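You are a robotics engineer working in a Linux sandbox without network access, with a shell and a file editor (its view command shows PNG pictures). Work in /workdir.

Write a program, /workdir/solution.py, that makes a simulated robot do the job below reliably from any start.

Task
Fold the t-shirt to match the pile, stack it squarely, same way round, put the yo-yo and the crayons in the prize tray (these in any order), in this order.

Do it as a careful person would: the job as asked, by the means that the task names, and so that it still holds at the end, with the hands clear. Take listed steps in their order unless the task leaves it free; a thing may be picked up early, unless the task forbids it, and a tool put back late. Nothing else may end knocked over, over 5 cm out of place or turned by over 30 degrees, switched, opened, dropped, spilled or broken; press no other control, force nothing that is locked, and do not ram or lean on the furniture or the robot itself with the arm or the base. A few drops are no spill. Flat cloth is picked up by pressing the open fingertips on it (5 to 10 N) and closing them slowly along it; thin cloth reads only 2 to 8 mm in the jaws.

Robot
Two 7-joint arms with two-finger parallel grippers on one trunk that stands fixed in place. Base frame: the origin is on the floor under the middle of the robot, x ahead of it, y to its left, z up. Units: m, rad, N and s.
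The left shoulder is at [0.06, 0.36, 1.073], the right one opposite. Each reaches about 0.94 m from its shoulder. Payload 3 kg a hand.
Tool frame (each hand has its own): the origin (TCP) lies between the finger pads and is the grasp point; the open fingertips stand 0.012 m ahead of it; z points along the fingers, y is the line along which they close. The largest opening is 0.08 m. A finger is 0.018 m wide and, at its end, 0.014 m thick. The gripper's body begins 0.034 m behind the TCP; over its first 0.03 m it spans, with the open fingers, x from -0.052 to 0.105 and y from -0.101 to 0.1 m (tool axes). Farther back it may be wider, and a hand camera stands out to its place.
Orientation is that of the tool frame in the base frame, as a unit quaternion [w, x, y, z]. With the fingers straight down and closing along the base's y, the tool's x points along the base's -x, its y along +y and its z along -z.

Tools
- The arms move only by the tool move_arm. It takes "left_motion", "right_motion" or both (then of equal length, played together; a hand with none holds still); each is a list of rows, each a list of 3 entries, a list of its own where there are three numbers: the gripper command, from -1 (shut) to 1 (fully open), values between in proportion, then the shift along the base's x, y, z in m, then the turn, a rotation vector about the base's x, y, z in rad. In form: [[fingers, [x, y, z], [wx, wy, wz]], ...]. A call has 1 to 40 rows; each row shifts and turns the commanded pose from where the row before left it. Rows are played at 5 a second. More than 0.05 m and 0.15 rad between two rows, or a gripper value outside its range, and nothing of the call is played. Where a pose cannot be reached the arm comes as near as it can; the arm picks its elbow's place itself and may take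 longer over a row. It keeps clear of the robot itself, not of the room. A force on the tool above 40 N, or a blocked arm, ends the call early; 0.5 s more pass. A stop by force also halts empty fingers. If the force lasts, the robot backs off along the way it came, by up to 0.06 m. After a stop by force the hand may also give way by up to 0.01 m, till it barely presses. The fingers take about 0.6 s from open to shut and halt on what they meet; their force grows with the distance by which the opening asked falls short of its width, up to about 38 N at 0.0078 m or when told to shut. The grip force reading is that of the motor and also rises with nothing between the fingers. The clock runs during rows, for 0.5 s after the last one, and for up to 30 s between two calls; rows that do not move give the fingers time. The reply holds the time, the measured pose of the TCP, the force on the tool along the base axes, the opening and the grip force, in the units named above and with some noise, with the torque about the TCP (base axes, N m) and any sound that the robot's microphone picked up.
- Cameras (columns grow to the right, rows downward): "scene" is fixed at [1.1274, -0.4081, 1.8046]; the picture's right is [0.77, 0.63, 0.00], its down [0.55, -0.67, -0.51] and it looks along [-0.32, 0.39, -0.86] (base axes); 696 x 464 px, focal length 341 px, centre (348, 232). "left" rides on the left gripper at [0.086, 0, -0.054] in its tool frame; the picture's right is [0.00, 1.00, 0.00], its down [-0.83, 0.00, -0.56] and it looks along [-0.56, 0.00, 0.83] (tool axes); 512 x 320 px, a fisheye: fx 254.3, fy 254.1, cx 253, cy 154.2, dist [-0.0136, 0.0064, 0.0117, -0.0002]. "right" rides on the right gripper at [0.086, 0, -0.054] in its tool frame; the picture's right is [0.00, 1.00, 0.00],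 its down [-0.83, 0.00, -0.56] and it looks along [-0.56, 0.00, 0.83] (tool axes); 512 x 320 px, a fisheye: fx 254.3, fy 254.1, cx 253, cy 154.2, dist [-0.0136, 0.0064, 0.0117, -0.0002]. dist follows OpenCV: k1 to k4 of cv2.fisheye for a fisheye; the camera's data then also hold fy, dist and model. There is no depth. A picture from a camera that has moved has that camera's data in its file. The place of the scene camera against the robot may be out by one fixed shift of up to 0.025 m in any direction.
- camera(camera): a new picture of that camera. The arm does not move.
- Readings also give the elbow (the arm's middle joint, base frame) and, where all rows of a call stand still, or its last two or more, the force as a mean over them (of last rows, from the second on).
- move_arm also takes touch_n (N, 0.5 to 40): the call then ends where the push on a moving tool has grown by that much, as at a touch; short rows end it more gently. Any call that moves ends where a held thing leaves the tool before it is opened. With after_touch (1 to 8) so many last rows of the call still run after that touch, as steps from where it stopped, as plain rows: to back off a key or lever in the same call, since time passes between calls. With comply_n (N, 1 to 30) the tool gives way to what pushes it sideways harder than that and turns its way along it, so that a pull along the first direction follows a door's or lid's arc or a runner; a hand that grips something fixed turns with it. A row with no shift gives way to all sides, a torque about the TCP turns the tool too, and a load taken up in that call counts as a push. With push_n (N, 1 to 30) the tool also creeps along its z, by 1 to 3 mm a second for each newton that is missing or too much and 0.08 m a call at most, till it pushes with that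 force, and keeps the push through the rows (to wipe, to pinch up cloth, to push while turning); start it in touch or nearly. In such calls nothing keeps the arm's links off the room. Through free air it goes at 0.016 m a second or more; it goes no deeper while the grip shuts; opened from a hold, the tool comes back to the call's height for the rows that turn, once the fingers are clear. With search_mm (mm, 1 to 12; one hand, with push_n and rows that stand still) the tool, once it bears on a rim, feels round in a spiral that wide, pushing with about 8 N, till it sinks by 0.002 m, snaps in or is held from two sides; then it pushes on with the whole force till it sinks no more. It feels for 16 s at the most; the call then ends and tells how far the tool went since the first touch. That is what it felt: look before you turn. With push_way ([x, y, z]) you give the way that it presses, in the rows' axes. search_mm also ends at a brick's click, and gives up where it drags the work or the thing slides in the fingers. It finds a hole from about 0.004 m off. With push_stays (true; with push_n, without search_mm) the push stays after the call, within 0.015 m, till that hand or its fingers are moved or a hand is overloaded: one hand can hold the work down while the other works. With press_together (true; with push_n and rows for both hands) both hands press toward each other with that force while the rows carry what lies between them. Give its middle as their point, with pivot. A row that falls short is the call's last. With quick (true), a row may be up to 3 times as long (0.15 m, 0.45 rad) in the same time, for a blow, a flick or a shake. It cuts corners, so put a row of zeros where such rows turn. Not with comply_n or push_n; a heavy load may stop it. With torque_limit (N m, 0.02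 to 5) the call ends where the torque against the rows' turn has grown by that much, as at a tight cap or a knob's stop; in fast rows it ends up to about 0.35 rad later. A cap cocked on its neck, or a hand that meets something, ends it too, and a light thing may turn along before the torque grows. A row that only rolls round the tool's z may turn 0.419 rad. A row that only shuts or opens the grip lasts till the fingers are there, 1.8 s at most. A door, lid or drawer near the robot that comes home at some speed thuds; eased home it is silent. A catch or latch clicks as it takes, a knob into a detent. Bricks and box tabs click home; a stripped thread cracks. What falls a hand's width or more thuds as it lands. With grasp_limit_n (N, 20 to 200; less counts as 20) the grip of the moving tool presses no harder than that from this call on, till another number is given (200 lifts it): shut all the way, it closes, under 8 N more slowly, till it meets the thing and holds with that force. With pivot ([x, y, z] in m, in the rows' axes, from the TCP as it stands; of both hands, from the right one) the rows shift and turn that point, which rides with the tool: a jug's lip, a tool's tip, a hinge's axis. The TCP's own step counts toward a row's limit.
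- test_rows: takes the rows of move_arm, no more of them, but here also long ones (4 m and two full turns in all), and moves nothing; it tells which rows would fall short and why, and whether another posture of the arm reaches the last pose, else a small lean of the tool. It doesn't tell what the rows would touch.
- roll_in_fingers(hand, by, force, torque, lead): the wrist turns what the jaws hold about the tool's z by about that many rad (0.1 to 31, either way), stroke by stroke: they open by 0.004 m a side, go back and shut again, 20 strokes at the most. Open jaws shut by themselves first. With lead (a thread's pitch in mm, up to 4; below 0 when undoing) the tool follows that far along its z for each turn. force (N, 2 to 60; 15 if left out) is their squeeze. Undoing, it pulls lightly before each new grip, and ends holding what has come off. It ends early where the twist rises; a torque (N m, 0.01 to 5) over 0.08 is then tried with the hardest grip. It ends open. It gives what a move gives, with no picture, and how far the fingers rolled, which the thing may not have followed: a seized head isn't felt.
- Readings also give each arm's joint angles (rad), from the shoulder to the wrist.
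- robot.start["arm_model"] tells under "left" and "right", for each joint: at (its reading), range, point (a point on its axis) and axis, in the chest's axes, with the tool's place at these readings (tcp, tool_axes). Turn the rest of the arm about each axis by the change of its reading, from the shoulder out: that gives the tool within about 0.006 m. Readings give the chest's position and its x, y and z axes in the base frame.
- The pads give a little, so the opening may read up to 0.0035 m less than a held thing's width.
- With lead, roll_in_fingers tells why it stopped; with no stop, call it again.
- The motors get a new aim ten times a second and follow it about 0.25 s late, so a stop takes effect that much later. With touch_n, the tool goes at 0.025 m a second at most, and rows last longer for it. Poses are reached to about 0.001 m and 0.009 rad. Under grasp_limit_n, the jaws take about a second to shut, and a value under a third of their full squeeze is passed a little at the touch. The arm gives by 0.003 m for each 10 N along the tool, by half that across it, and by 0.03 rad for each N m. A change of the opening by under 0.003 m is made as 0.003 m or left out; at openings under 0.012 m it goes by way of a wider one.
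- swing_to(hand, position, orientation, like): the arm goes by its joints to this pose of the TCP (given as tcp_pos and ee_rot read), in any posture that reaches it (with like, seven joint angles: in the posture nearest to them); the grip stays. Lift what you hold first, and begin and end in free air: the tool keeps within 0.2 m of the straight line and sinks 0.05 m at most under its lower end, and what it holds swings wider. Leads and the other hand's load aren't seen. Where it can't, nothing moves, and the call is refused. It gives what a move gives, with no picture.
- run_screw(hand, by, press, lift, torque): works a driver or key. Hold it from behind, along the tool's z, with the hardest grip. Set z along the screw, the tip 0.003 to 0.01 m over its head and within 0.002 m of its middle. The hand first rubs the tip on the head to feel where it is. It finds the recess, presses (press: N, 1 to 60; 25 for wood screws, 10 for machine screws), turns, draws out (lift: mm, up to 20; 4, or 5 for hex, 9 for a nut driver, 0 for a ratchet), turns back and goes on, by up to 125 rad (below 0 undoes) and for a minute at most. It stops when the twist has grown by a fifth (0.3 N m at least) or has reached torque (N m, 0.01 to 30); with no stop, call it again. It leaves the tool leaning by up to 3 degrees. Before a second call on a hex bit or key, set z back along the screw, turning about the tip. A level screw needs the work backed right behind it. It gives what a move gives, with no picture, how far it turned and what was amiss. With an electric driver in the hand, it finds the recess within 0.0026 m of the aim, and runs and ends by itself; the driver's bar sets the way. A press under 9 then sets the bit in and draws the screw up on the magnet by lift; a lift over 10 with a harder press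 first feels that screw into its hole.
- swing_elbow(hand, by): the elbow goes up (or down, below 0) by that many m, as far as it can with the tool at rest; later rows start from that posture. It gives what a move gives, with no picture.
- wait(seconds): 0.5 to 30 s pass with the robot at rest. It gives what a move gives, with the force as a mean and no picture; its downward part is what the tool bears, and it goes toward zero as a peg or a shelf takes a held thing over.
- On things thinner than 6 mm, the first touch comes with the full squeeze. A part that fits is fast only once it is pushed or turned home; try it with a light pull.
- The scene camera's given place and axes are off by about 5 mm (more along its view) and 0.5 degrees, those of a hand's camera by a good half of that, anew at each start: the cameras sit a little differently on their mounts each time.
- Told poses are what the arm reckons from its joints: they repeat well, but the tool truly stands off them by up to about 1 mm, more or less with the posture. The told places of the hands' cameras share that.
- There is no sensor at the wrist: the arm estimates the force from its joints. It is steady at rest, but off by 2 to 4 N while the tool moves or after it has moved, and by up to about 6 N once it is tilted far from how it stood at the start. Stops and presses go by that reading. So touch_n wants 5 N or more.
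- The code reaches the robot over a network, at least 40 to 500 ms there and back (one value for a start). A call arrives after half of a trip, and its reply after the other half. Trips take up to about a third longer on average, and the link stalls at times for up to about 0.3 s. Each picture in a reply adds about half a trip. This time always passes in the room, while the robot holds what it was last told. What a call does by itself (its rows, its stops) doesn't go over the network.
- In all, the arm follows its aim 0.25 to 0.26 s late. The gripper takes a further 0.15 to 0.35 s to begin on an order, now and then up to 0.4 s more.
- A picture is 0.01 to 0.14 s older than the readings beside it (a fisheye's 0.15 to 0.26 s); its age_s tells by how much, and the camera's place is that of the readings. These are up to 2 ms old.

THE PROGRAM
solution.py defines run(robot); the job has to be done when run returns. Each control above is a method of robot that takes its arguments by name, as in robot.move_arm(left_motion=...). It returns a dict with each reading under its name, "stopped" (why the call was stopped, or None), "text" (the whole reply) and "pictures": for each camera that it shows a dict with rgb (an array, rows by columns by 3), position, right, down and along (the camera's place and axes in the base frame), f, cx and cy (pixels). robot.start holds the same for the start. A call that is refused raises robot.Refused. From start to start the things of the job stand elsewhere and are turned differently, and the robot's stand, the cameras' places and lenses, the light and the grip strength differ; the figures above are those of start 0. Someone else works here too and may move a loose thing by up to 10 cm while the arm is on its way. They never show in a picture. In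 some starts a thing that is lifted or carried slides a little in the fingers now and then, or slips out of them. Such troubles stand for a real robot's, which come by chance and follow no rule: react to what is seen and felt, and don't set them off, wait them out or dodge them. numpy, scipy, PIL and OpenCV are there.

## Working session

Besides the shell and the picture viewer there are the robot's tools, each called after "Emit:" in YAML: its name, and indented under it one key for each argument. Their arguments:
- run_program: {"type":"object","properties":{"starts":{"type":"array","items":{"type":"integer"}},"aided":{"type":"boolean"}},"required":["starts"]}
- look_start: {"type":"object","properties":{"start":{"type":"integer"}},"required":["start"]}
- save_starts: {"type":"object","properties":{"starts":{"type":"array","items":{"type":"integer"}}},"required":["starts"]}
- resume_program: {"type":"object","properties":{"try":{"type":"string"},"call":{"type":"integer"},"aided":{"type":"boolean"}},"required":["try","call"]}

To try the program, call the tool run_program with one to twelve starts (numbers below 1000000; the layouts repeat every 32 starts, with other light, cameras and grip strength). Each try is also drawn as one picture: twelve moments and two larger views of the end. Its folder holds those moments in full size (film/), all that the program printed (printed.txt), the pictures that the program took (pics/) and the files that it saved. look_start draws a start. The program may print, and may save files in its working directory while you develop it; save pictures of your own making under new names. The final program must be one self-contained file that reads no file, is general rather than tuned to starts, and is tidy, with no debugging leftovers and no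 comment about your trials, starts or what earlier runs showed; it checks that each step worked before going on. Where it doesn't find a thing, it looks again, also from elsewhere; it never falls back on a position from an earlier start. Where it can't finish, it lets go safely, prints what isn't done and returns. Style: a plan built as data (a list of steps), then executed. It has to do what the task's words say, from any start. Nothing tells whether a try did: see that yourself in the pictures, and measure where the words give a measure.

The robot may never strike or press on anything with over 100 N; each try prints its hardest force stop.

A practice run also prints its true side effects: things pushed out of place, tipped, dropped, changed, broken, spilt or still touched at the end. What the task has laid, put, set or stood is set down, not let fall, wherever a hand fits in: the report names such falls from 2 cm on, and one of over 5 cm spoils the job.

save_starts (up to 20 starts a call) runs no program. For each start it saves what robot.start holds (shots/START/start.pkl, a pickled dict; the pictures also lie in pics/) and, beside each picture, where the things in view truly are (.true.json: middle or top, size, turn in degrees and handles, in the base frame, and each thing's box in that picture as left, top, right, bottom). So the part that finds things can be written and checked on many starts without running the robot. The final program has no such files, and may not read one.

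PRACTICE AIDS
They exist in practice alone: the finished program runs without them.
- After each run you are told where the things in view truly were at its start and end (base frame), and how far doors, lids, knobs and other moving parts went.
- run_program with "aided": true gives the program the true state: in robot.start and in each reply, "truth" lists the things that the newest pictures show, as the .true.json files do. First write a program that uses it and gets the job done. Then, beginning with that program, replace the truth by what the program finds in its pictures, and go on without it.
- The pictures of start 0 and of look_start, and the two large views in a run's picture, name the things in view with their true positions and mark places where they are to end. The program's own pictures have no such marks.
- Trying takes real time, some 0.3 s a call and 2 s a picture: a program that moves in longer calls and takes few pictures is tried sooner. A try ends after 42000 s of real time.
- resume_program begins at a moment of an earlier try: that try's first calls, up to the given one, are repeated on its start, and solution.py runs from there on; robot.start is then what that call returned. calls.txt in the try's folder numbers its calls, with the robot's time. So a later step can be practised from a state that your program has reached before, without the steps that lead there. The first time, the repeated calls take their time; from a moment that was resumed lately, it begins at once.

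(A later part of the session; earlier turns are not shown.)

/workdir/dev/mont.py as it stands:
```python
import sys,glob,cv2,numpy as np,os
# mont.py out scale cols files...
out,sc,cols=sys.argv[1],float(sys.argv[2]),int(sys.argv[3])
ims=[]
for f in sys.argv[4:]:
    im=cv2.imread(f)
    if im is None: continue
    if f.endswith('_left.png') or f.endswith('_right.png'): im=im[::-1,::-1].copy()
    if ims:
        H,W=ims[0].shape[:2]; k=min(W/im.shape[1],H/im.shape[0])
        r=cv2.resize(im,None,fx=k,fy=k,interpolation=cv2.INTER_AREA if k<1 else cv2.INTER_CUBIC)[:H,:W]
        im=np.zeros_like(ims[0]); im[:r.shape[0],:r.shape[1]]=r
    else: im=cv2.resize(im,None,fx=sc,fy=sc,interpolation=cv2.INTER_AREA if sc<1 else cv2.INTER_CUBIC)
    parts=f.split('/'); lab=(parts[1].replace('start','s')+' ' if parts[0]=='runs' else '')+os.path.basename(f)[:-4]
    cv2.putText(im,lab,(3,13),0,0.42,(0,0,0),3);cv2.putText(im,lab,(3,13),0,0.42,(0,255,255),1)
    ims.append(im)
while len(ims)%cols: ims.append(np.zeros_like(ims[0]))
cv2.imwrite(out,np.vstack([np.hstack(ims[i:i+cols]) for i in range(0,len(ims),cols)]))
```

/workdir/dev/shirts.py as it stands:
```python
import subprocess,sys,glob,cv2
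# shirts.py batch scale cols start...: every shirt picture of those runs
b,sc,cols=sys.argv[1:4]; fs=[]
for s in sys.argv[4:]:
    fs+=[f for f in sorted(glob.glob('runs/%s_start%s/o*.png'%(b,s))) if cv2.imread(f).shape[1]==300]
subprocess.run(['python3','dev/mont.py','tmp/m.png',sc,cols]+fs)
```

```bash
cd /workdir && for s in 16 107; do echo == $s; grep -n "berth\|^pile\|^push" runs/025_start$s/log.txt | cut -c1-260; sed -n '/STEP slide the pile back/,/STEP put the crayons/p' runs/025_start$s/log.txt | cut -c1-300 | head -20; done; echo == 40;  sed -n '/STEP slide the pile to/,$p' runs/025_start40/log.txt | cut -c1-260 | head -24; grep -n "berth\|^pile\|plan_lay" runs/025_start40/log.txt | cut -c1-200; echo == 0; grep -n "trouble\|DO\|plan_lay\|path cost\|spread\|draw_out\|flat?\|berth\|^pile\|park" runs/025_start0/log.txt | cut -c1-220 | head -30
```

```text
== 16
21:pile Box(centre=array([ 0.456, -0.791]), size=array([0.229, 0.208]), angle=np.float64(0.14459926086305153))
22:berth Box(centre=array([ 0.416, -0.431]), size=array([0.229, 0.208]), angle=np.float64(0.29459926086305155))
130:berth Box(centre=array([ 0.396, -0.431]), size=array([0.229, 0.208]), angle=np.float64(0.14459926086305153)) [0. 0.] [np.float64(0.51), np.float64(0.58), np.float64(0.63), np.float64(0.68), np.float64(0.62), np.float64(0.66), np.float64(0.67), np.float64(0
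132:push right [ 0.474 -0.902  0.759  1.715 -0.     0.   ] [ 0.414 -0.542  0.759  1.715 -0.     0.   ]
140:pile Box(centre=array([ 0.393, -0.427]), size=array([0.229, 0.205]), angle=np.float64(0.23474138816307866))
STEP slide the pile back
trouble the pile is out of reach
125 travel     t=323.1 r=3259 l [ 0.42   0.58   1.251  0.002 -0.198 -0.002] F[0.7, -0.7, -0.9] w26.7 q[-0.1 -0.3 -0.4  1.9 -0.2  1.7 -0.4] r [ 0.453 -0.427  1.081 -0.002 -0.374  0.004] F[-0.3, -0.4, -0.5] w79.9 q[-0.1 -0.2 -0.   2.2 -0.   1.5 -0.1]  
126 p029_right {'centre': [0.385, -0.425, 0.797], 'top_z': 0.817, 'own_corners': [[0.485, -0.346, 0.789], [0.475, -0.396, 0.806], [0.435, -0.389, 0.789], [0.43, -0.455, 0.802]], 'lies_open': 0.27, 'neck': [0.496, -0.395, 0.79]}
final [-0.062  0.363] 0.09034134129581145 size [0.237 0.21 ]
STEP slide the pile back
trouble the pile is out of reach
128 travel     t=324.9 r=3262 l [ 0.42   0.581  1.25   0.002 -0.198 -0.002] F[0.3, -0.9, -0.7] w26.7 q[-0.1 -0.3 -0.4  1.9 -0.2  1.7 -0.4] r [ 0.455 -0.428  1.081 -0.004 -0.376 -0.003] F[-0.5, -1.1, -0.8] w79.9 q[-0.1 -0.2 -0.   2.2 -0.1  1.5 -0.1]  
129 p031_right {'centre': [0.385, -0.425, 0.797], 'top_z': 0.817, 'own_corners': [[0.485, -0.346, 0.789], [0.475, -0.396, 0.806], [0.435, -0.389, 0.789], [0.43, -0.455, 0.802]], 'lies_open': 0.27, 'neck': [0.496, -0.395, 0.79]}
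130 travel     t=326.7 r=3265 l [ 0.42   0.58   1.25   0.002 -0.206 -0.   ] F[0.1, -1.3, 0.5] w26.7 q[-0.1 -0.3 -0.4  1.9 -0.2  1.7 -0.4] r [ 0.447 -0.42   1.131  0.006 -0.364 -0.003] F[-2.0, -0.8, -1.1] w79.9 q[-0.1 -0.3  0.   2.2 -0.   1.6 -0.1]  
131 p032_right {'centre': [0.385, -0.425, 0.797], 'top_z': 0.817, 'own_corners': [[0.485, -0.346, 0.789], [0.475, -0.396, 0.806], [0.435, -0.389, 0.789], [0.43, -0.455, 0.802]], 'lies_open': 0.27, 'neck': [0.496, -0.395, 0.79]}
final [-0.063  0.363] 0.09203788256177425 size [0.238 0.21 ]
STEP slide the pile back
trouble the pile is out of reach
STEP put the crayons in the tray
== 107
21:pile Box(centre=array([ 0.55 , -0.608]), size=array([0.228, 0.206]), angle=np.float64(-0.0344246860406372))
22:berth Box(centre=array([ 0.47 , -0.388]), size=array([0.228, 0.206]), angle=np.float64(0.2655753139593628))
140:berth Box(centre=array([ 0.47 , -0.388]), size=array([0.228, 0.206]), angle=np.float64(0.2655753139593628)) [0. 0.] [np.float64(0.36), np.float64(0.44), np.float64(0.46), np.float64(0.49), np.float64(0.54), np.float64(0.5), np.float64(0.53), np.float64(0.5
142:push right [ 0.58  -0.721  0.747  1.536  0.     0.   ] [ 0.532 -0.487  0.747  1.836 -0.     0.   ]
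149:pile Box(centre=array([ 0.482, -0.38 ]), size=array([0.23 , 0.205]), angle=np.float64(0.28149849077684275))
173:push right [ 0.443 -0.269  0.749  1.852  0.139 -0.48 ] [ 0.547 -0.49   0.749  1.536 -0.017 -0.5  ]
STEP slide the pile back
130 test [array([ 1.852,  0.139, -0.48 ])] every row is in reach
push right [ 0.443 -0.269  0.749  1.852  0.139 -0.48 ] [ 0.547 -0.49   0.749  1.536 -0.017 -0.5  ]
131 travel     t=368.3 r=3676 l [ 0.42   0.58   1.25   0.004 -0.202 -0.   ] F[-0.7, 0.8, 1.1] w26.4 q[-0.2 -0.3 -0.3  1.9 -0.2  1.7 -0.4] r [ 0.436 -0.244  0.829  1.85   0.14  -0.48 ] F[-1.2, 0.7, -0.9] w80.0 q[ 0.3  0.2  0.1  2.6 -0.9  0.7 -0.6]  
132 push_pile  t=377.1 r=3765 r [ 0.481 -0.349  0.749  1.734  0.078 -0.493] F[1.6, 1.5, 1.2] w80.0 q[ 0.2  0.4 -0.1  2.5 -1.2  0.5 -0.5]  
133 push_pile  t=384.6 r=3952 r [ 0.546 -0.489  0.749  1.53  -0.025 -0.502] F[1.7, 3.4, 1.0] w80.0 q[-0.   0.6 -0.2  2.3 -1.   0.5 -0.7]  
134 push_pile  t=386.8 r=3956 r [ 0.547 -0.464  0.829  1.53  -0.023 -0.501] F[0.0, 1.5, 0.9] w80.0 q[-0.   0.3 -0.1  2.4 -0.9  0.6 -0.9]  
135 travel     t=391.0 r=3960 l [ 0.42   0.58   1.25   0.004 -0.202 -0.   ] F[-0.2, 0.1, 0.7] w26.4 q[-0.2 -0.3 -0.3  1.9 -0.2  1.7 -0.4] r [ 0.611 -0.61   1.07   0.002 -0.368 -0.002] F[1.3, 0.7, -0.7] w80.0 q[-0.2  0.4 -0.2  1.5 -0.1  1.6 -0.4]  
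136 p030_right {'centre': [0.502, -0.605, 0.784], 'top_z': 0.817, 'own_corners': [[0.619, -0.555, 0.782], [0.612, -0.634, 0.786], [0.564, -0.618, 0.777], [0.557, -0.569, 0.78]], 'lies_open': 0.28, 'neck': [0.621, -0.607, 0.793]}
137 travel     t=393.5 r=3963 l [ 0.42   0.58   1.25  -0.006 -0.202  0.001] F[0.0, 0.0, 0.7] w26.4 q[-0.2 -0.3 -0.3  1.9 -0.2  1.7 -0.4] r [ 0.577 -0.611  1.119  0.002 -0.366 -0.002] F[2.1, 1.2, -0.8] w80.0 q[-0.2  0.3 -0.2  1.5 -0.1  1.7 -0.4]  
138 p031_right {'centre': [0.502, -0.605, 0.784], 'top_z': 0.817, 'own_corners': [[0.619, -0.555, 0.782], [0.612, -0.634, 0.786], [0.564, -0.618, 0.777], [0.557, -0.569, 0.78]], 'lies_open': 0.28, 'neck': [0.621, -0.607, 0.793]}
final [-0.038  0.005] -0.06614056818548547 size [0.247 0.217]
trouble the pile is out of reach
140 travel     t=396.4 r=3967 l [ 0.42   0.58   1.25  -0.    -0.198 -0.002] F[0.3, 0.2, 1.2] w26.4 q[-0.2 -0.3 -0.3  1.9 -0.2  1.7 -0.4] r [ 0.573 -0.603  1.069 -0.002 -0.374 -0.002] F[3.1, 0.6, -1.4] w80.0 q[-0.2  0.3 -0.2  1.7 -0.1  1.5 -0.4]  
141 p033_right {'centre': [0.502, -0.605, 0.784], 'top_z': 0.817, 'own_corners': [[0.619, -0.555, 0.782], [0.612, -0.634, 0.786], [0.564, -0.618, 0.777], [0.557, -0.569, 0.78]], 'lies_open': 0.28, 'neck': [0.621, -0.607, 0.793]}
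final [-0.038  0.004] -0.06982828102521829 size [0.248 0.218]
STEP slide the pile back
trouble the pile is out of reach
143 travel     t=399.0 r=3971 l [ 0.42   0.58   1.25   0.    -0.198 -0.002] F[0.2, 0.2, 1.2] w26.4 q[-0.2 -0.3 -0.3  1.9 -0.2  1.7 -0.4] r [ 0.573 -0.603  1.069 -0.002 -0.372 -0.002] F[3.0, 0.7, -1.2] w80.0 q[-0.2  0.3 -0.2  1.7 -0.1  1.5 -0.4]  
144 p035_right {'centre': [0.502, -0.605, 0.784], 'top_z': 0.817, 'own_corners': [[0.619, -0.555, 0.782], [0.612, -0.634, 0.786], [0.564, -0.618, 0.777], [0.557, -0.569, 0.78]], 'lies_open': 0.28, 'neck': [0.621, -0.607, 0.793]}
== 40
STEP slide the pile to where both hands reach it
trouble there is no room for the pile where both hands reach
107 travel     t=321.6 r=3234 l [ 0.42   0.58   1.25   0.002 -0.198  0.006] F[0.6, 0.7, 0.4] w22.7 q[ 0.  -0.3 -0.4  1.9 -0.2  1.7 -0.4] r [ 0.57  -0.817  1.082  0.002 -0.281  0.002] F[0.1, 0.3, 0.9] w79.9 q[-0.5  0.6 -0.3  1.1 -0.   1.6 -0.7]  
108 p025_right {'centre': [0.573, -0.195, 0.744], 'top_z': 0.765, 'own_corners': [[0.47, 0.034, 0.739], [0.428, 0.002, 0.745], [0.611, -0.313, 0.743], [0.603, -0.337, 0.739]], 'lies_open': 0.53, 'neck': [0.686, -0.381, 0.739]}
pile Box(centre=array([ 0.542, -0.856]), size=array([0.233, 0.207]), angle=np.float64(0.30574327684016556))
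STEP slide the pile to where both hands reach it
trouble there is no room for the pile where both hands reach
109 travel     t=324.9 r=3239 l [ 0.42   0.58   1.25   0.002 -0.196 -0.002] F[0.7, 0.8, -0.1] w22.7 q[ 0.  -0.3 -0.4  1.9 -0.2  1.7 -0.4] r [ 0.571 -0.816  1.083 -0.006 -0.273  0.001] F[-0.7, -0.6, -0.2] w79.9 q[-0.5  0.6 -0.3  1.1 -0.   1.6 -0.7]  
110 p026_right {'centre': [0.573, -0.195, 0.744], 'top_z': 0.765, 'own_corners': [[0.47, 0.034, 0.739], [0.428, 0.002, 0.745], [0.611, -0.313, 0.743], [0.603, -0.337, 0.739]], 'lies_open': 0.53, 'neck': [0.686, -0.381, 0.739]}
pile Box(centre=array([ 0.541, -0.856]), size=array([0.231, 0.208]), angle=np.float64(0.2910697585765334))
STEP slide the pile to where both hands reach it
trouble there is no room for the pile where both hands reach
STEP fold the shirt in half onto the pile
STEP see that it lies neatly
STEP slide the pile back
STEP put the crayons in the tray
STEP put the yo-yo in the tray
STEP see that both toys lie in the tray
STEP take the hands away
111 travel     t=329.6 r=3244 l [ 0.42   0.58   1.25  -0.006 -0.206 -0.001] F[0.4, -0.3, -0.6] w22.7 q[ 0.  -0.3 -0.4  1.9 -0.2  1.7 -0.4] r [ 0.42  -0.58   1.25   0.002 -0.2   -0.008] F[0.6, -1.3, 0.4] w79.9 q[-0.3 -0.3 -0.2  1.9 -0.2  1.7 -0.4]  
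21:pile Box(centre=array([ 0.541, -0.857]), size=array([0.233, 0.207]), angle=np.float64(0.3060180817751479))
22:berth Box(centre=array([ 0.481, -0.397]), size=array([0.233, 0.207]), angle=np.float64(0.3060180817751479))
97:plan_lay ('right', 'left') 0.4083136195217574 [ 0.67 -0.39] -1.0791537501532247 [-0.882 -0.472]
148:pile Box(centre=array([ 0.542, -0.856]), size=array([0.233, 0.207]), angle=np.float64(0.30574327684016556))
153:pile Box(centre=array([ 0.541, -0.856]), size=array([0.231, 0.208]), angle=np.float64(0.2910697585765334))
== 0
22:pile Box(centre=array([ 0.694, -0.395]), size=array([0.234, 0.209]), angle=np.float64(-0.12954747385608734))
23:berth Box(centre=array([ 0.674, -0.195]), size=array([0.234, 0.209]), angle=np.float64(0.47045252614391264))
28:park crayons Box(centre=array([0.643, 0.163]), size=array([0.473, 0.528]), angle=np.float64(4.436774387595352)) None
32:park yo-yo Box(centre=array([0.643, 0.163]), size=array([0.473, 0.528]), angle=np.float64(4.436774387595352)) (np.float64(0.16794357906429974), 'left', array([ 0.928,  0.223,  0.758, -3.403,  0.676, -0.181]), array([ 
46:park crayons Box(centre=array([0.643, 0.163]), size=array([0.473, 0.528]), angle=np.float64(4.436774387595352)) None
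50:   flat? False -0.08228788509581908 0.0 0.20930232558139536 [np.float64(0.43902439024390244), np.float64(0.0)]
51:draw_out right [0.588 0.252] 0.12106321639676601 [ 0.835 -0.3  ] 5.186774387595352
52:   path cost [(np.float64(0.68), 0.68)]
61:spread 0.5058692996997683 0.03537660455587528 [0.88 0.03] 0.02438540721066218
62:   path cost [(np.float64(0.95), 0.33, 0.63)]
75:   flat? True -0.1635805588217888 0.0 1.0 [np.float64(1.0), np.float64(1.0)]
76:plan_lay ('right', 'left') 0.4899404841627062 [ 0.58 -0.06] -1.8464109195842342 [-0.962  0.272]
77:DO plan_flat
78:   path cost []
79:trouble the cloth is out of reach
83:   flat? True -0.16341588384942207 0.0 1.0 [np.float64(1.0), np.float64(1.0)]
84:plan_lay ('right', 'left') 0.48978154277761776 [ 0.58 -0.06] -1.8464109195842342 [-0.962  0.272]
85:DO plan_flat
86:   path cost []
87:trouble the cloth is out of reach
91:   flat? True -0.16338674903073225 0.0 1.0 [np.float64(1.0), np.float64(1.0)]
92:plan_lay ('right', 'left') 0.49014216350775075 [ 0.58 -0.06] -1.8464109195842342 [-0.962  0.272]
93:DO plan_flat
94:   path cost []
95:trouble the cloth is out of reach
99:   flat? True -0.16373247571244065 0.0 1.0 [np.float64(1.0), np.float64(1.0)]
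100:plan_lay ('right', 'left') 0.4898000151437821 [ 0.58 -0.06] -1.8464109195842342 [-0.962  0.272]
101:DO plan_flat
102:   path cost []
103:trouble the cloth is out of reach
```

```bash
cd /workdir && for s in 46 6 107 31 21; do echo == $s; grep -B4 "something is in the way" runs/025_start$s/log.txt | grep -v "^--" | cut -c1-250 | grep -v "between" | head -8; grep "^carry" runs/025_start$s/log.txt | head -7| cut -c1-200; done
```

```text
== 46
127 carry      t=328.9 r=3271 r [ 0.658  0.079  0.756  1.075  0.003 -0.001] F[0.6, -0.9, 1.2] w39.5 q[ 0.6  1.   0.1  1.3 -0.1  0.8 -0.4]  
128 carry      t=332.7 r=3279 r [ 0.784 -0.09   0.801 -0.084 -0.006  0.002] F[0.2, 0.2, 0.8] w39.5 q[ 0.4  1.1 -0.1  1.   0.1  1.   0.4]  
129 carry      t=335.5 r=3283 r [ 0.785 -0.09   0.785 -0.094  0.004 -0.002] F[0.5, -0.8, 0.7] w39.5 q[ 0.4  1.1 -0.1  1.   0.1  1.   0.4] stopped in row 11 (right hand): the force on the tool changed by as mu 
130 carry      t=339.1 r=3290 r [ 0.658  0.079  0.799  1.077 -0.001 -0.005] F[0.9, -2.5, -2.1] w39.5 q[ 0.6  1.   0.1  1.3 -0.1  0.9 -0.4]  
trouble something is in the way of the crayons
141 carry      t=368.6 r=3328 r [ 0.658  0.08   0.756  1.066 -0.    -0.007] F[-1.0, -2.8, -0.2] w39.5 q[ 0.6  1.1  0.1  1.3 -0.1  0.8 -0.4]  
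142 carry      t=372.5 r=3335 r [ 0.785 -0.091  0.801 -0.09   0.     0.002] F[0.9, 0.7, 0.0] w39.5 q[ 0.4  1.1 -0.1  1.1  0.1  1.   0.4]  
143 carry      t=375.1 r=3340 r [ 0.786 -0.091  0.784 -0.09   0.008 -0.   ] F[0.9, 0.9, 2.3] w39.5 q[ 0.4  1.1 -0.1  1.   0.1  1.   0.4] stopped in row 10 (right hand): the force on the tool changed by as mu 
carry yo-yo left [ 0.605  0.507  0.756 -0.524 -0.     0.   ] [ 0.6    0.76   0.756 -0.586 -0.     0.   ]
carry crayons left [0.68  0.728 0.756 1.012 0.053 0.085] [0.66  0.08  0.756 1.077 0.047 0.088]
carry crayons right [ 0.659  0.079  0.756  1.077 -0.    -0.   ] [ 0.785 -0.09   0.76  -0.09  -0.     0.   ]
carry crayons right [ 0.658  0.08   0.756  1.064 -0.    -0.   ] [ 0.785 -0.09   0.76  -0.09  -0.     0.   ]
carry crayons right [ 0.657  0.081  0.756  1.052 -0.    -0.   ] [ 0.785 -0.09   0.76  -0.091 -0.     0.   ]
carry yo-yo left [ 0.598  0.758  0.756 -0.262 -0.     0.   ] [ 0.66   0.08   0.756 -0.273 -0.     0.   ]
carry yo-yo right [ 0.658  0.075  0.756  1.309 -0.    -0.   ] [ 0.75 -0.15  0.76  1.41 -0.   -0.  ]
== 6
 41 carry      t=101.4 r=250 l [ 0.844  0.088  0.763 -0.785  0.28  -0.281] F[-0.1, 2.2, 1.0] w54.1 q[ 0.2  1.2  0.2  1.   0.1  0.5 -0.6]  
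 42 carry      t=105.2 r=330 l [ 0.72   0.38   0.806 -1.618 -0.024 -0.401] F[-1.4, 1.2, -0.2] w54.1 q[-0.6  0.8  0.5  1.7  0.   0.8 -1.8]  
 43 carry      t=109.1 r=527 l [ 0.721  0.38   0.776 -1.617 -0.018 -0.395] F[-0.4, 1.6, 2.9] w54.1 q[-0.5  0.9  0.5  1.7  0.   0.7 -1.8] stopped in row 16 (left hand): the force on the tool changed by as muc 
 44 carry      t=112.7 r=608 l [ 0.842  0.086  0.804 -0.788  0.284 -0.282] F[1.7, 0.8, -1.8] w54.1 q[ 0.2  1.1  0.2  1.1  0.1  0.6 -0.6]  
trouble something is in the way of the yo-yo
carry crayons left [ 0.874  0.273  0.764 -1.107  0.179 -0.358] [ 0.86   0.34   0.764 -0.719  0.301 -0.264]
carry crayons left [ 0.875  0.279  0.764 -1.084  0.187 -0.354] [ 0.86   0.34   0.764 -0.719  0.301 -0.264]
carry yo-yo left [ 0.844  0.088  0.764 -0.785  0.283 -0.283] [ 0.72   0.38   0.764 -1.619 -0.019 -0.4  ]
carry yo-yo left [ 0.841  0.085  0.764 -0.785  0.283 -0.283] [ 0.72   0.38   0.764 -1.619 -0.019 -0.4  ]
carry crayons left [ 0.858  0.339  0.764 -0.7    0.153 -0.129] [ 0.6   -0.16   0.764 -0.697  0.153 -0.128]
carry crayons right [ 0.58  -0.146  0.764  2.433  0.531 -0.456] [ 0.922 -0.405  0.768  2.634  0.612 -0.34 ]
carry yo-yo left [ 0.73   0.376  0.764 -0.785 -0.     0.   ] [ 0.6   -0.16   0.764 -0.847 -0.     0.   ]
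== 107
165 carry      t=455.2 r=4042 r [ 0.605 -0.187  0.749 -0.246 -0.583  0.146] F[3.9, 0.6, -2.2] w40.0 q[0.2 0.9 0.  1.6 0.2 1.2 0.3]  
166 carry      t=464.3 r=4060 r [ 0.875 -0.601  0.794  3.085  0.596 -0.033] F[0.6, 4.5, -1.5] w40.0 q[-0.6  1.3  0.5  1.1 -0.6  0.3 -3.1]  
167 carry      t=467.2 r=4066 r [ 0.875 -0.6    0.778  3.093  0.607 -0.031] F[1.8, 2.3, -0.9] w40.0 q[-0.6  1.3  0.5  1.1 -0.6  0.3 -3.2] stopped in row 11 (right hand): the force on the tool changed by as mu 
168 carry      t=475.9 r=4081 r [ 0.604 -0.185  0.79  -0.239 -0.576  0.143] F[3.2, -1.7, -1.8] w40.0 q[0.2 0.8 0.1 1.6 0.2 1.3 0.3]  
trouble something is in the way of the crayons
199 carry      t=551.8 r=4178 r [ 0.772 -0.528  0.75   1.304 -0.18  -0.676] F[0.1, -0.4, 1.5] w52.8 q[-0.   1.2 -0.1  1.1 -0.7  1.1 -1. ]  
200 carry      t=558.3 r=4190 r [ 0.921 -0.553  0.803  2.93   0.685 -0.146] F[1.8, 5.7, 0.5] w52.8 q[-0.5  1.4  0.4  0.8 -0.8  0.3 -2.8]  
201 carry      t=561.9 r=4197 r [ 0.922 -0.553  0.778  2.928  0.682 -0.147] F[1.3, 3.9, -1.2] w52.8 q[-0.4  1.5  0.4  0.7 -0.8  0.3 -2.8] stopped in row 14 (right hand): the force on the tool changed by as mu 
carry crayons left [ 0.675  0.229  0.749 -1.249  0.063 -0.19 ] [ 0.68   0.26   0.749 -0.219  0.195 -0.043]
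carry yo-yo right [ 0.695 -0.032  0.749  1.047 -0.    -0.   ] [ 0.7   -0.42   0.749  1.098 -0.    -0.   ]
carry crayons left [ 0.68   0.26   0.749 -0.219 -0.     0.   ] [ 0.58  -0.18   0.749 -0.237 -0.     0.   ]
carry crayons right [ 0.605 -0.186  0.749 -0.245 -0.582  0.146] [ 0.875 -0.599  0.753  3.09   0.599 -0.031]
carry crayons right [ 0.603 -0.186  0.749 -0.245 -0.679  0.17 ] [ 0.905 -0.621  0.769  2.93   0.684 -0.147]
carry yo-yo right [ 0.772 -0.527  0.749  1.309 -0.181 -0.676] [ 0.921 -0.553  0.761  2.93   0.684 -0.147]
carry yo-yo right [ 0.775 -0.527  0.749  1.309 -0.181 -0.676] [ 0.921 -0.553  0.761  2.93   0.684 -0.147]
== 31
156 carry      t=420.3 r=3990 r [ 0.597 -0.18   0.753  0.004 -0.702 -0.001] F[-3.0, -0.6, -0.7] w39.9 q[0.2 0.9 0.1 1.4 0.1 1.4 0.2]  
157 carry      t=429.0 r=4005 r [ 0.906 -0.464  0.798  2.86   0.672 -0.188] F[1.0, -1.4, -0.7] w39.9 q[-0.3  1.2  0.2  1.1 -0.9  0.2 -2.3]  
158 carry      t=431.6 r=4010 r [ 0.907 -0.464  0.783  2.873  0.677 -0.184] F[1.9, -0.7, 1.7] w39.9 q[-0.3  1.3  0.2  1.1 -0.9  0.2 -2.3] stopped in row 10 (right hand): the force on the tool changed by as mu 
159 carry      t=440.1 r=4025 r [ 0.597 -0.18   0.795  0.    -0.694  0.   ] F[-0.9, -0.8, -1.5] w39.9 q[0.2 0.9 0.1 1.5 0.1 1.5 0.2]  
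trouble something is in the way of the crayons
172 carry      t=467.6 r=4059 r [ 0.597 -0.18   0.752  0.006 -0.702  0.002] F[-2.9, -0.7, -0.6] w39.9 q[0.2 1.  0.1 1.4 0.1 1.4 0.2]  
173 carry      t=476.4 r=4073 r [ 0.917 -0.536  0.798  2.708  0.638 -0.293] F[0.6, -2.8, -0.7] w39.9 q[-0.3  1.3  0.2  0.9 -0.8  0.3 -2.3]  
174 carry      t=479.1 r=4078 r [ 0.919 -0.536  0.782  2.708  0.638 -0.291] F[0.1, -1.7, -0.7] w39.9 q[-0.3  1.4  0.2  0.8 -0.8  0.3 -2.3] stopped in row 11 (right hand): the force on the tool changed by as mu 
carry crayons left [ 0.74   0.154  0.753 -1.19   0.037 -0.093] [ 0.74   0.3    0.753 -0.006  0.1   -0.001]
carry yo-yo right [0.725 0.049 0.753 1.309 0.026 0.097] [ 0.78  -0.38   0.753  1.306  0.026  0.097]
carry crayons left [ 0.743  0.301  0.753 -0.    -0.     0.   ] [ 0.58  -0.18   0.753 -0.018 -0.     0.   ]
carry crayons right [ 0.597 -0.18   0.753  0.    -0.7   -0.   ] [ 0.906 -0.465  0.757  2.868  0.674 -0.189]
carry crayons right [ 0.597 -0.18   0.753  0.    -0.7   -0.   ] [ 0.917 -0.537  0.757  2.711  0.636 -0.292]
carry crayons right [ 0.596 -0.18   0.753  0.    -0.7   -0.   ] [ 0.922 -0.542  0.765  2.706  0.635 -0.295]
carry crayons right [ 0.599 -0.181  0.753 -0.    -0.7    0.   ] [ 0.922 -0.542  0.765  2.707  0.635 -0.295]
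== 21
 31 carry      t=100.7 r=148 r [0.745 0.01  0.762 1.311 0.022 0.095] F[0.3, 0.8, 1.2] w53.8 q[ 0.4  1.2  0.2  1.1 -0.1  0.9 -0.8]  
 32 carry      t=105.2 r=156 r [ 0.74  -0.34   0.804  1.254  0.034  0.093] F[-0.3, 1.2, -0.7] w48.7 q[-0.1  0.8  0.1  1.7 -0.   0.7 -1.3] stopped in row 15 (right hand): the held thing left the tool; the comm 
 33 carry      t=107.9 r=158 r [ 0.74  -0.341  0.789  1.254  0.032  0.095] F[0.2, 1.0, 0.7] w0.2 q[-0.1  0.8  0.1  1.7 -0.   0.6 -1.3] stopped in row 9 (right hand): the force on the tool changed by as muc 
 34 carry      t=112.2 r=162 r [0.744 0.011 0.804 1.307 0.028 0.095] F[-0.9, 0.5, 0.3] w0.2 q[ 0.4  1.1  0.2  1.1 -0.1  0.9 -0.8]  
trouble something is in the way of the yo-yo
carry crayons left [ 0.827  0.14   0.762  1.488 -0.008 -0.1  ] [ 0.36   0.46   0.762  0.048 -0.1   -0.005]
carry yo-yo right [0.745 0.01  0.762 1.309 0.026 0.097] [ 0.74  -0.34   0.762  1.254  0.031  0.095]
carry yo-yo right [ 0.741 -0.334  0.762  0.785 -0.    -0.   ] [ 0.74  -0.36   0.762  0.804 -0.    -0.   ]
```

```bash
cd /workdir && grep -n "STEP\|trouble\|^DO\|plan_lay\|path cost\|draw_out\|berth\|^pile\|strip" runs/025_start21/log.txt | cut -c1-200 | sed -n 1,48p; python3 dev/shirts.py 025 0.8 8 21 >/dev/null; python3 - <<'E'
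import cv2
im=cv2.imread('/workdir/tmp/m.png'); print(im.shape); cv2.imwrite('/workdir/tmp/m.png', im[:192*4])
E
```

```text
1:STEP find the things on the table
10:STEP feel the height of the table
15:STEP measure the pile
21:pile Box(centre=array([ 0.542, -0.516]), size=array([0.232, 0.209]), angle=np.float64(0.20542414575050927))
22:berth Box(centre=array([ 0.502, -0.356]), size=array([0.232, 0.209]), angle=np.float64(0.20542414575050927))
23:STEP move the toys out of the way
51:trouble something is in the way of the yo-yo
54:STEP move the toys out of the way
72:STEP lay the shirt flat
76:draw_out right [0.454 0.121] 0.006618510792551517 [ 0.445 -0.345] 4.667642814065287
77:   path cost [(np.float64(0.18), 0.18)]
87:   path cost [(np.float64(0.21), 0.07, 0.14)]
101:plan_lay ('right', 'left') 0.0034895267696701446 [ 0.55 -0.18] -1.6155424931142992 [-0.999  0.045]
102:DO plan_flat
103:   path cost [(np.float64(0.34), 0.09, 0.25)]
117:STEP fold its sides under
119:   path cost [(np.float64(0.11), 0.07, 0.04)]
132:   path cost [(np.float64(0.11), 0.06, 0.05)]
143:   strip Box(centre=array([0.557, 0.049]), size=array([0.486, 0.193]), angle=np.float64(-1.5778252510201594)) widths [np.float64(0.193), np.float64(0.183), np.float64(0.179), np.float64(0.178), np
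144:STEP slide the pile to where both hands reach it
145:   path cost [(np.float64(2.26), 0.18, 0.39)]
148:berth Box(centre=array([ 0.502, -0.356]), size=array([0.232, 0.209]), angle=np.float64(0.20542414575050927)) [0. 0.] [np.float64(0.27), np.float64(0.34), np.float64(0.41), np.float64(0.37), np.flo
158:pile Box(centre=array([ 0.498, -0.353]), size=array([0.232, 0.208]), angle=np.float64(0.28658462911618976))
159:   path cost [(np.float64(2.26), 0.18, 0.39)]
190:trouble the cloth is out of reach
193:pile Box(centre=array([ 0.498, -0.353]), size=array([0.232, 0.208]), angle=np.float64(0.288009253851814))
194:STEP slide the pile to where both hands reach it
195:   path cost [(np.float64(2.26), 0.18, 0.39)]
226:   path cost [(np.float64(2.27), 0.19, 0.4)]
257:   path cost [(np.float64(2.28), 0.2, 0.4)]
288:   path cost [(np.float64(2.29), 0.2, 0.41)]
319:   path cost [(np.float64(1.37), 0.44, 0.41)]
321:berth Box(centre=array([ 0.518, -0.213]), size=array([0.232, 0.208]), angle=np.float64(0.13800925385181398)) [0.001 0.12 ] [np.float64(0.0), np.float64(0.1), np.float64(0.14), np.float64(0.18), np
322:   path cost [(np.float64(1.66), 1.66)]
327:273 drag_strip t=440.3 r=3756 l [ 0.559  0.387  0.764 -2.037  0.316  0.626] F[-0.4, 0.2, 0.4] w3.4 q[-0.2  0.5  0.2  2.3 -1.6  0.7 -0.5]  
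343:pile Box(centre=array([ 0.491, -0.211]), size=array([0.231, 0.208]), angle=np.float64(0.27623022550844833))
344:   path cost [(np.float64(2.98), 0.84, 0.4)]
359:STEP fold the shirt in half onto the pile
362:   path cost [(np.float64(2.96), 0.84, 0.4)]
393:trouble the cloth is out of reach
394:STEP lay the shirt flat
398:draw_out left [0.624 0.356] 0.03249914541106933 [ 0.715 -0.135] 5.267642814065287
399:   path cost [(np.float64(0.64), 0.64)]
414:   path cost [(np.float64(1.03), 0.89, 0.14)]
429:draw_out right [ 0.416 -0.035] 0.03566771052207001 [ 0.865 -0.27 ] 5.267642814065287
430:   path cost [(np.float64(0.85), 0.85)]
440:   path cost [(np.float64(1.56), 1.22, 0.34)]
456:draw_out right [ 0.423 -0.061] 0.03561818547820781 [ 0.865 -0.27 ] 5.267642814065287
(960, 1920, 3)
```

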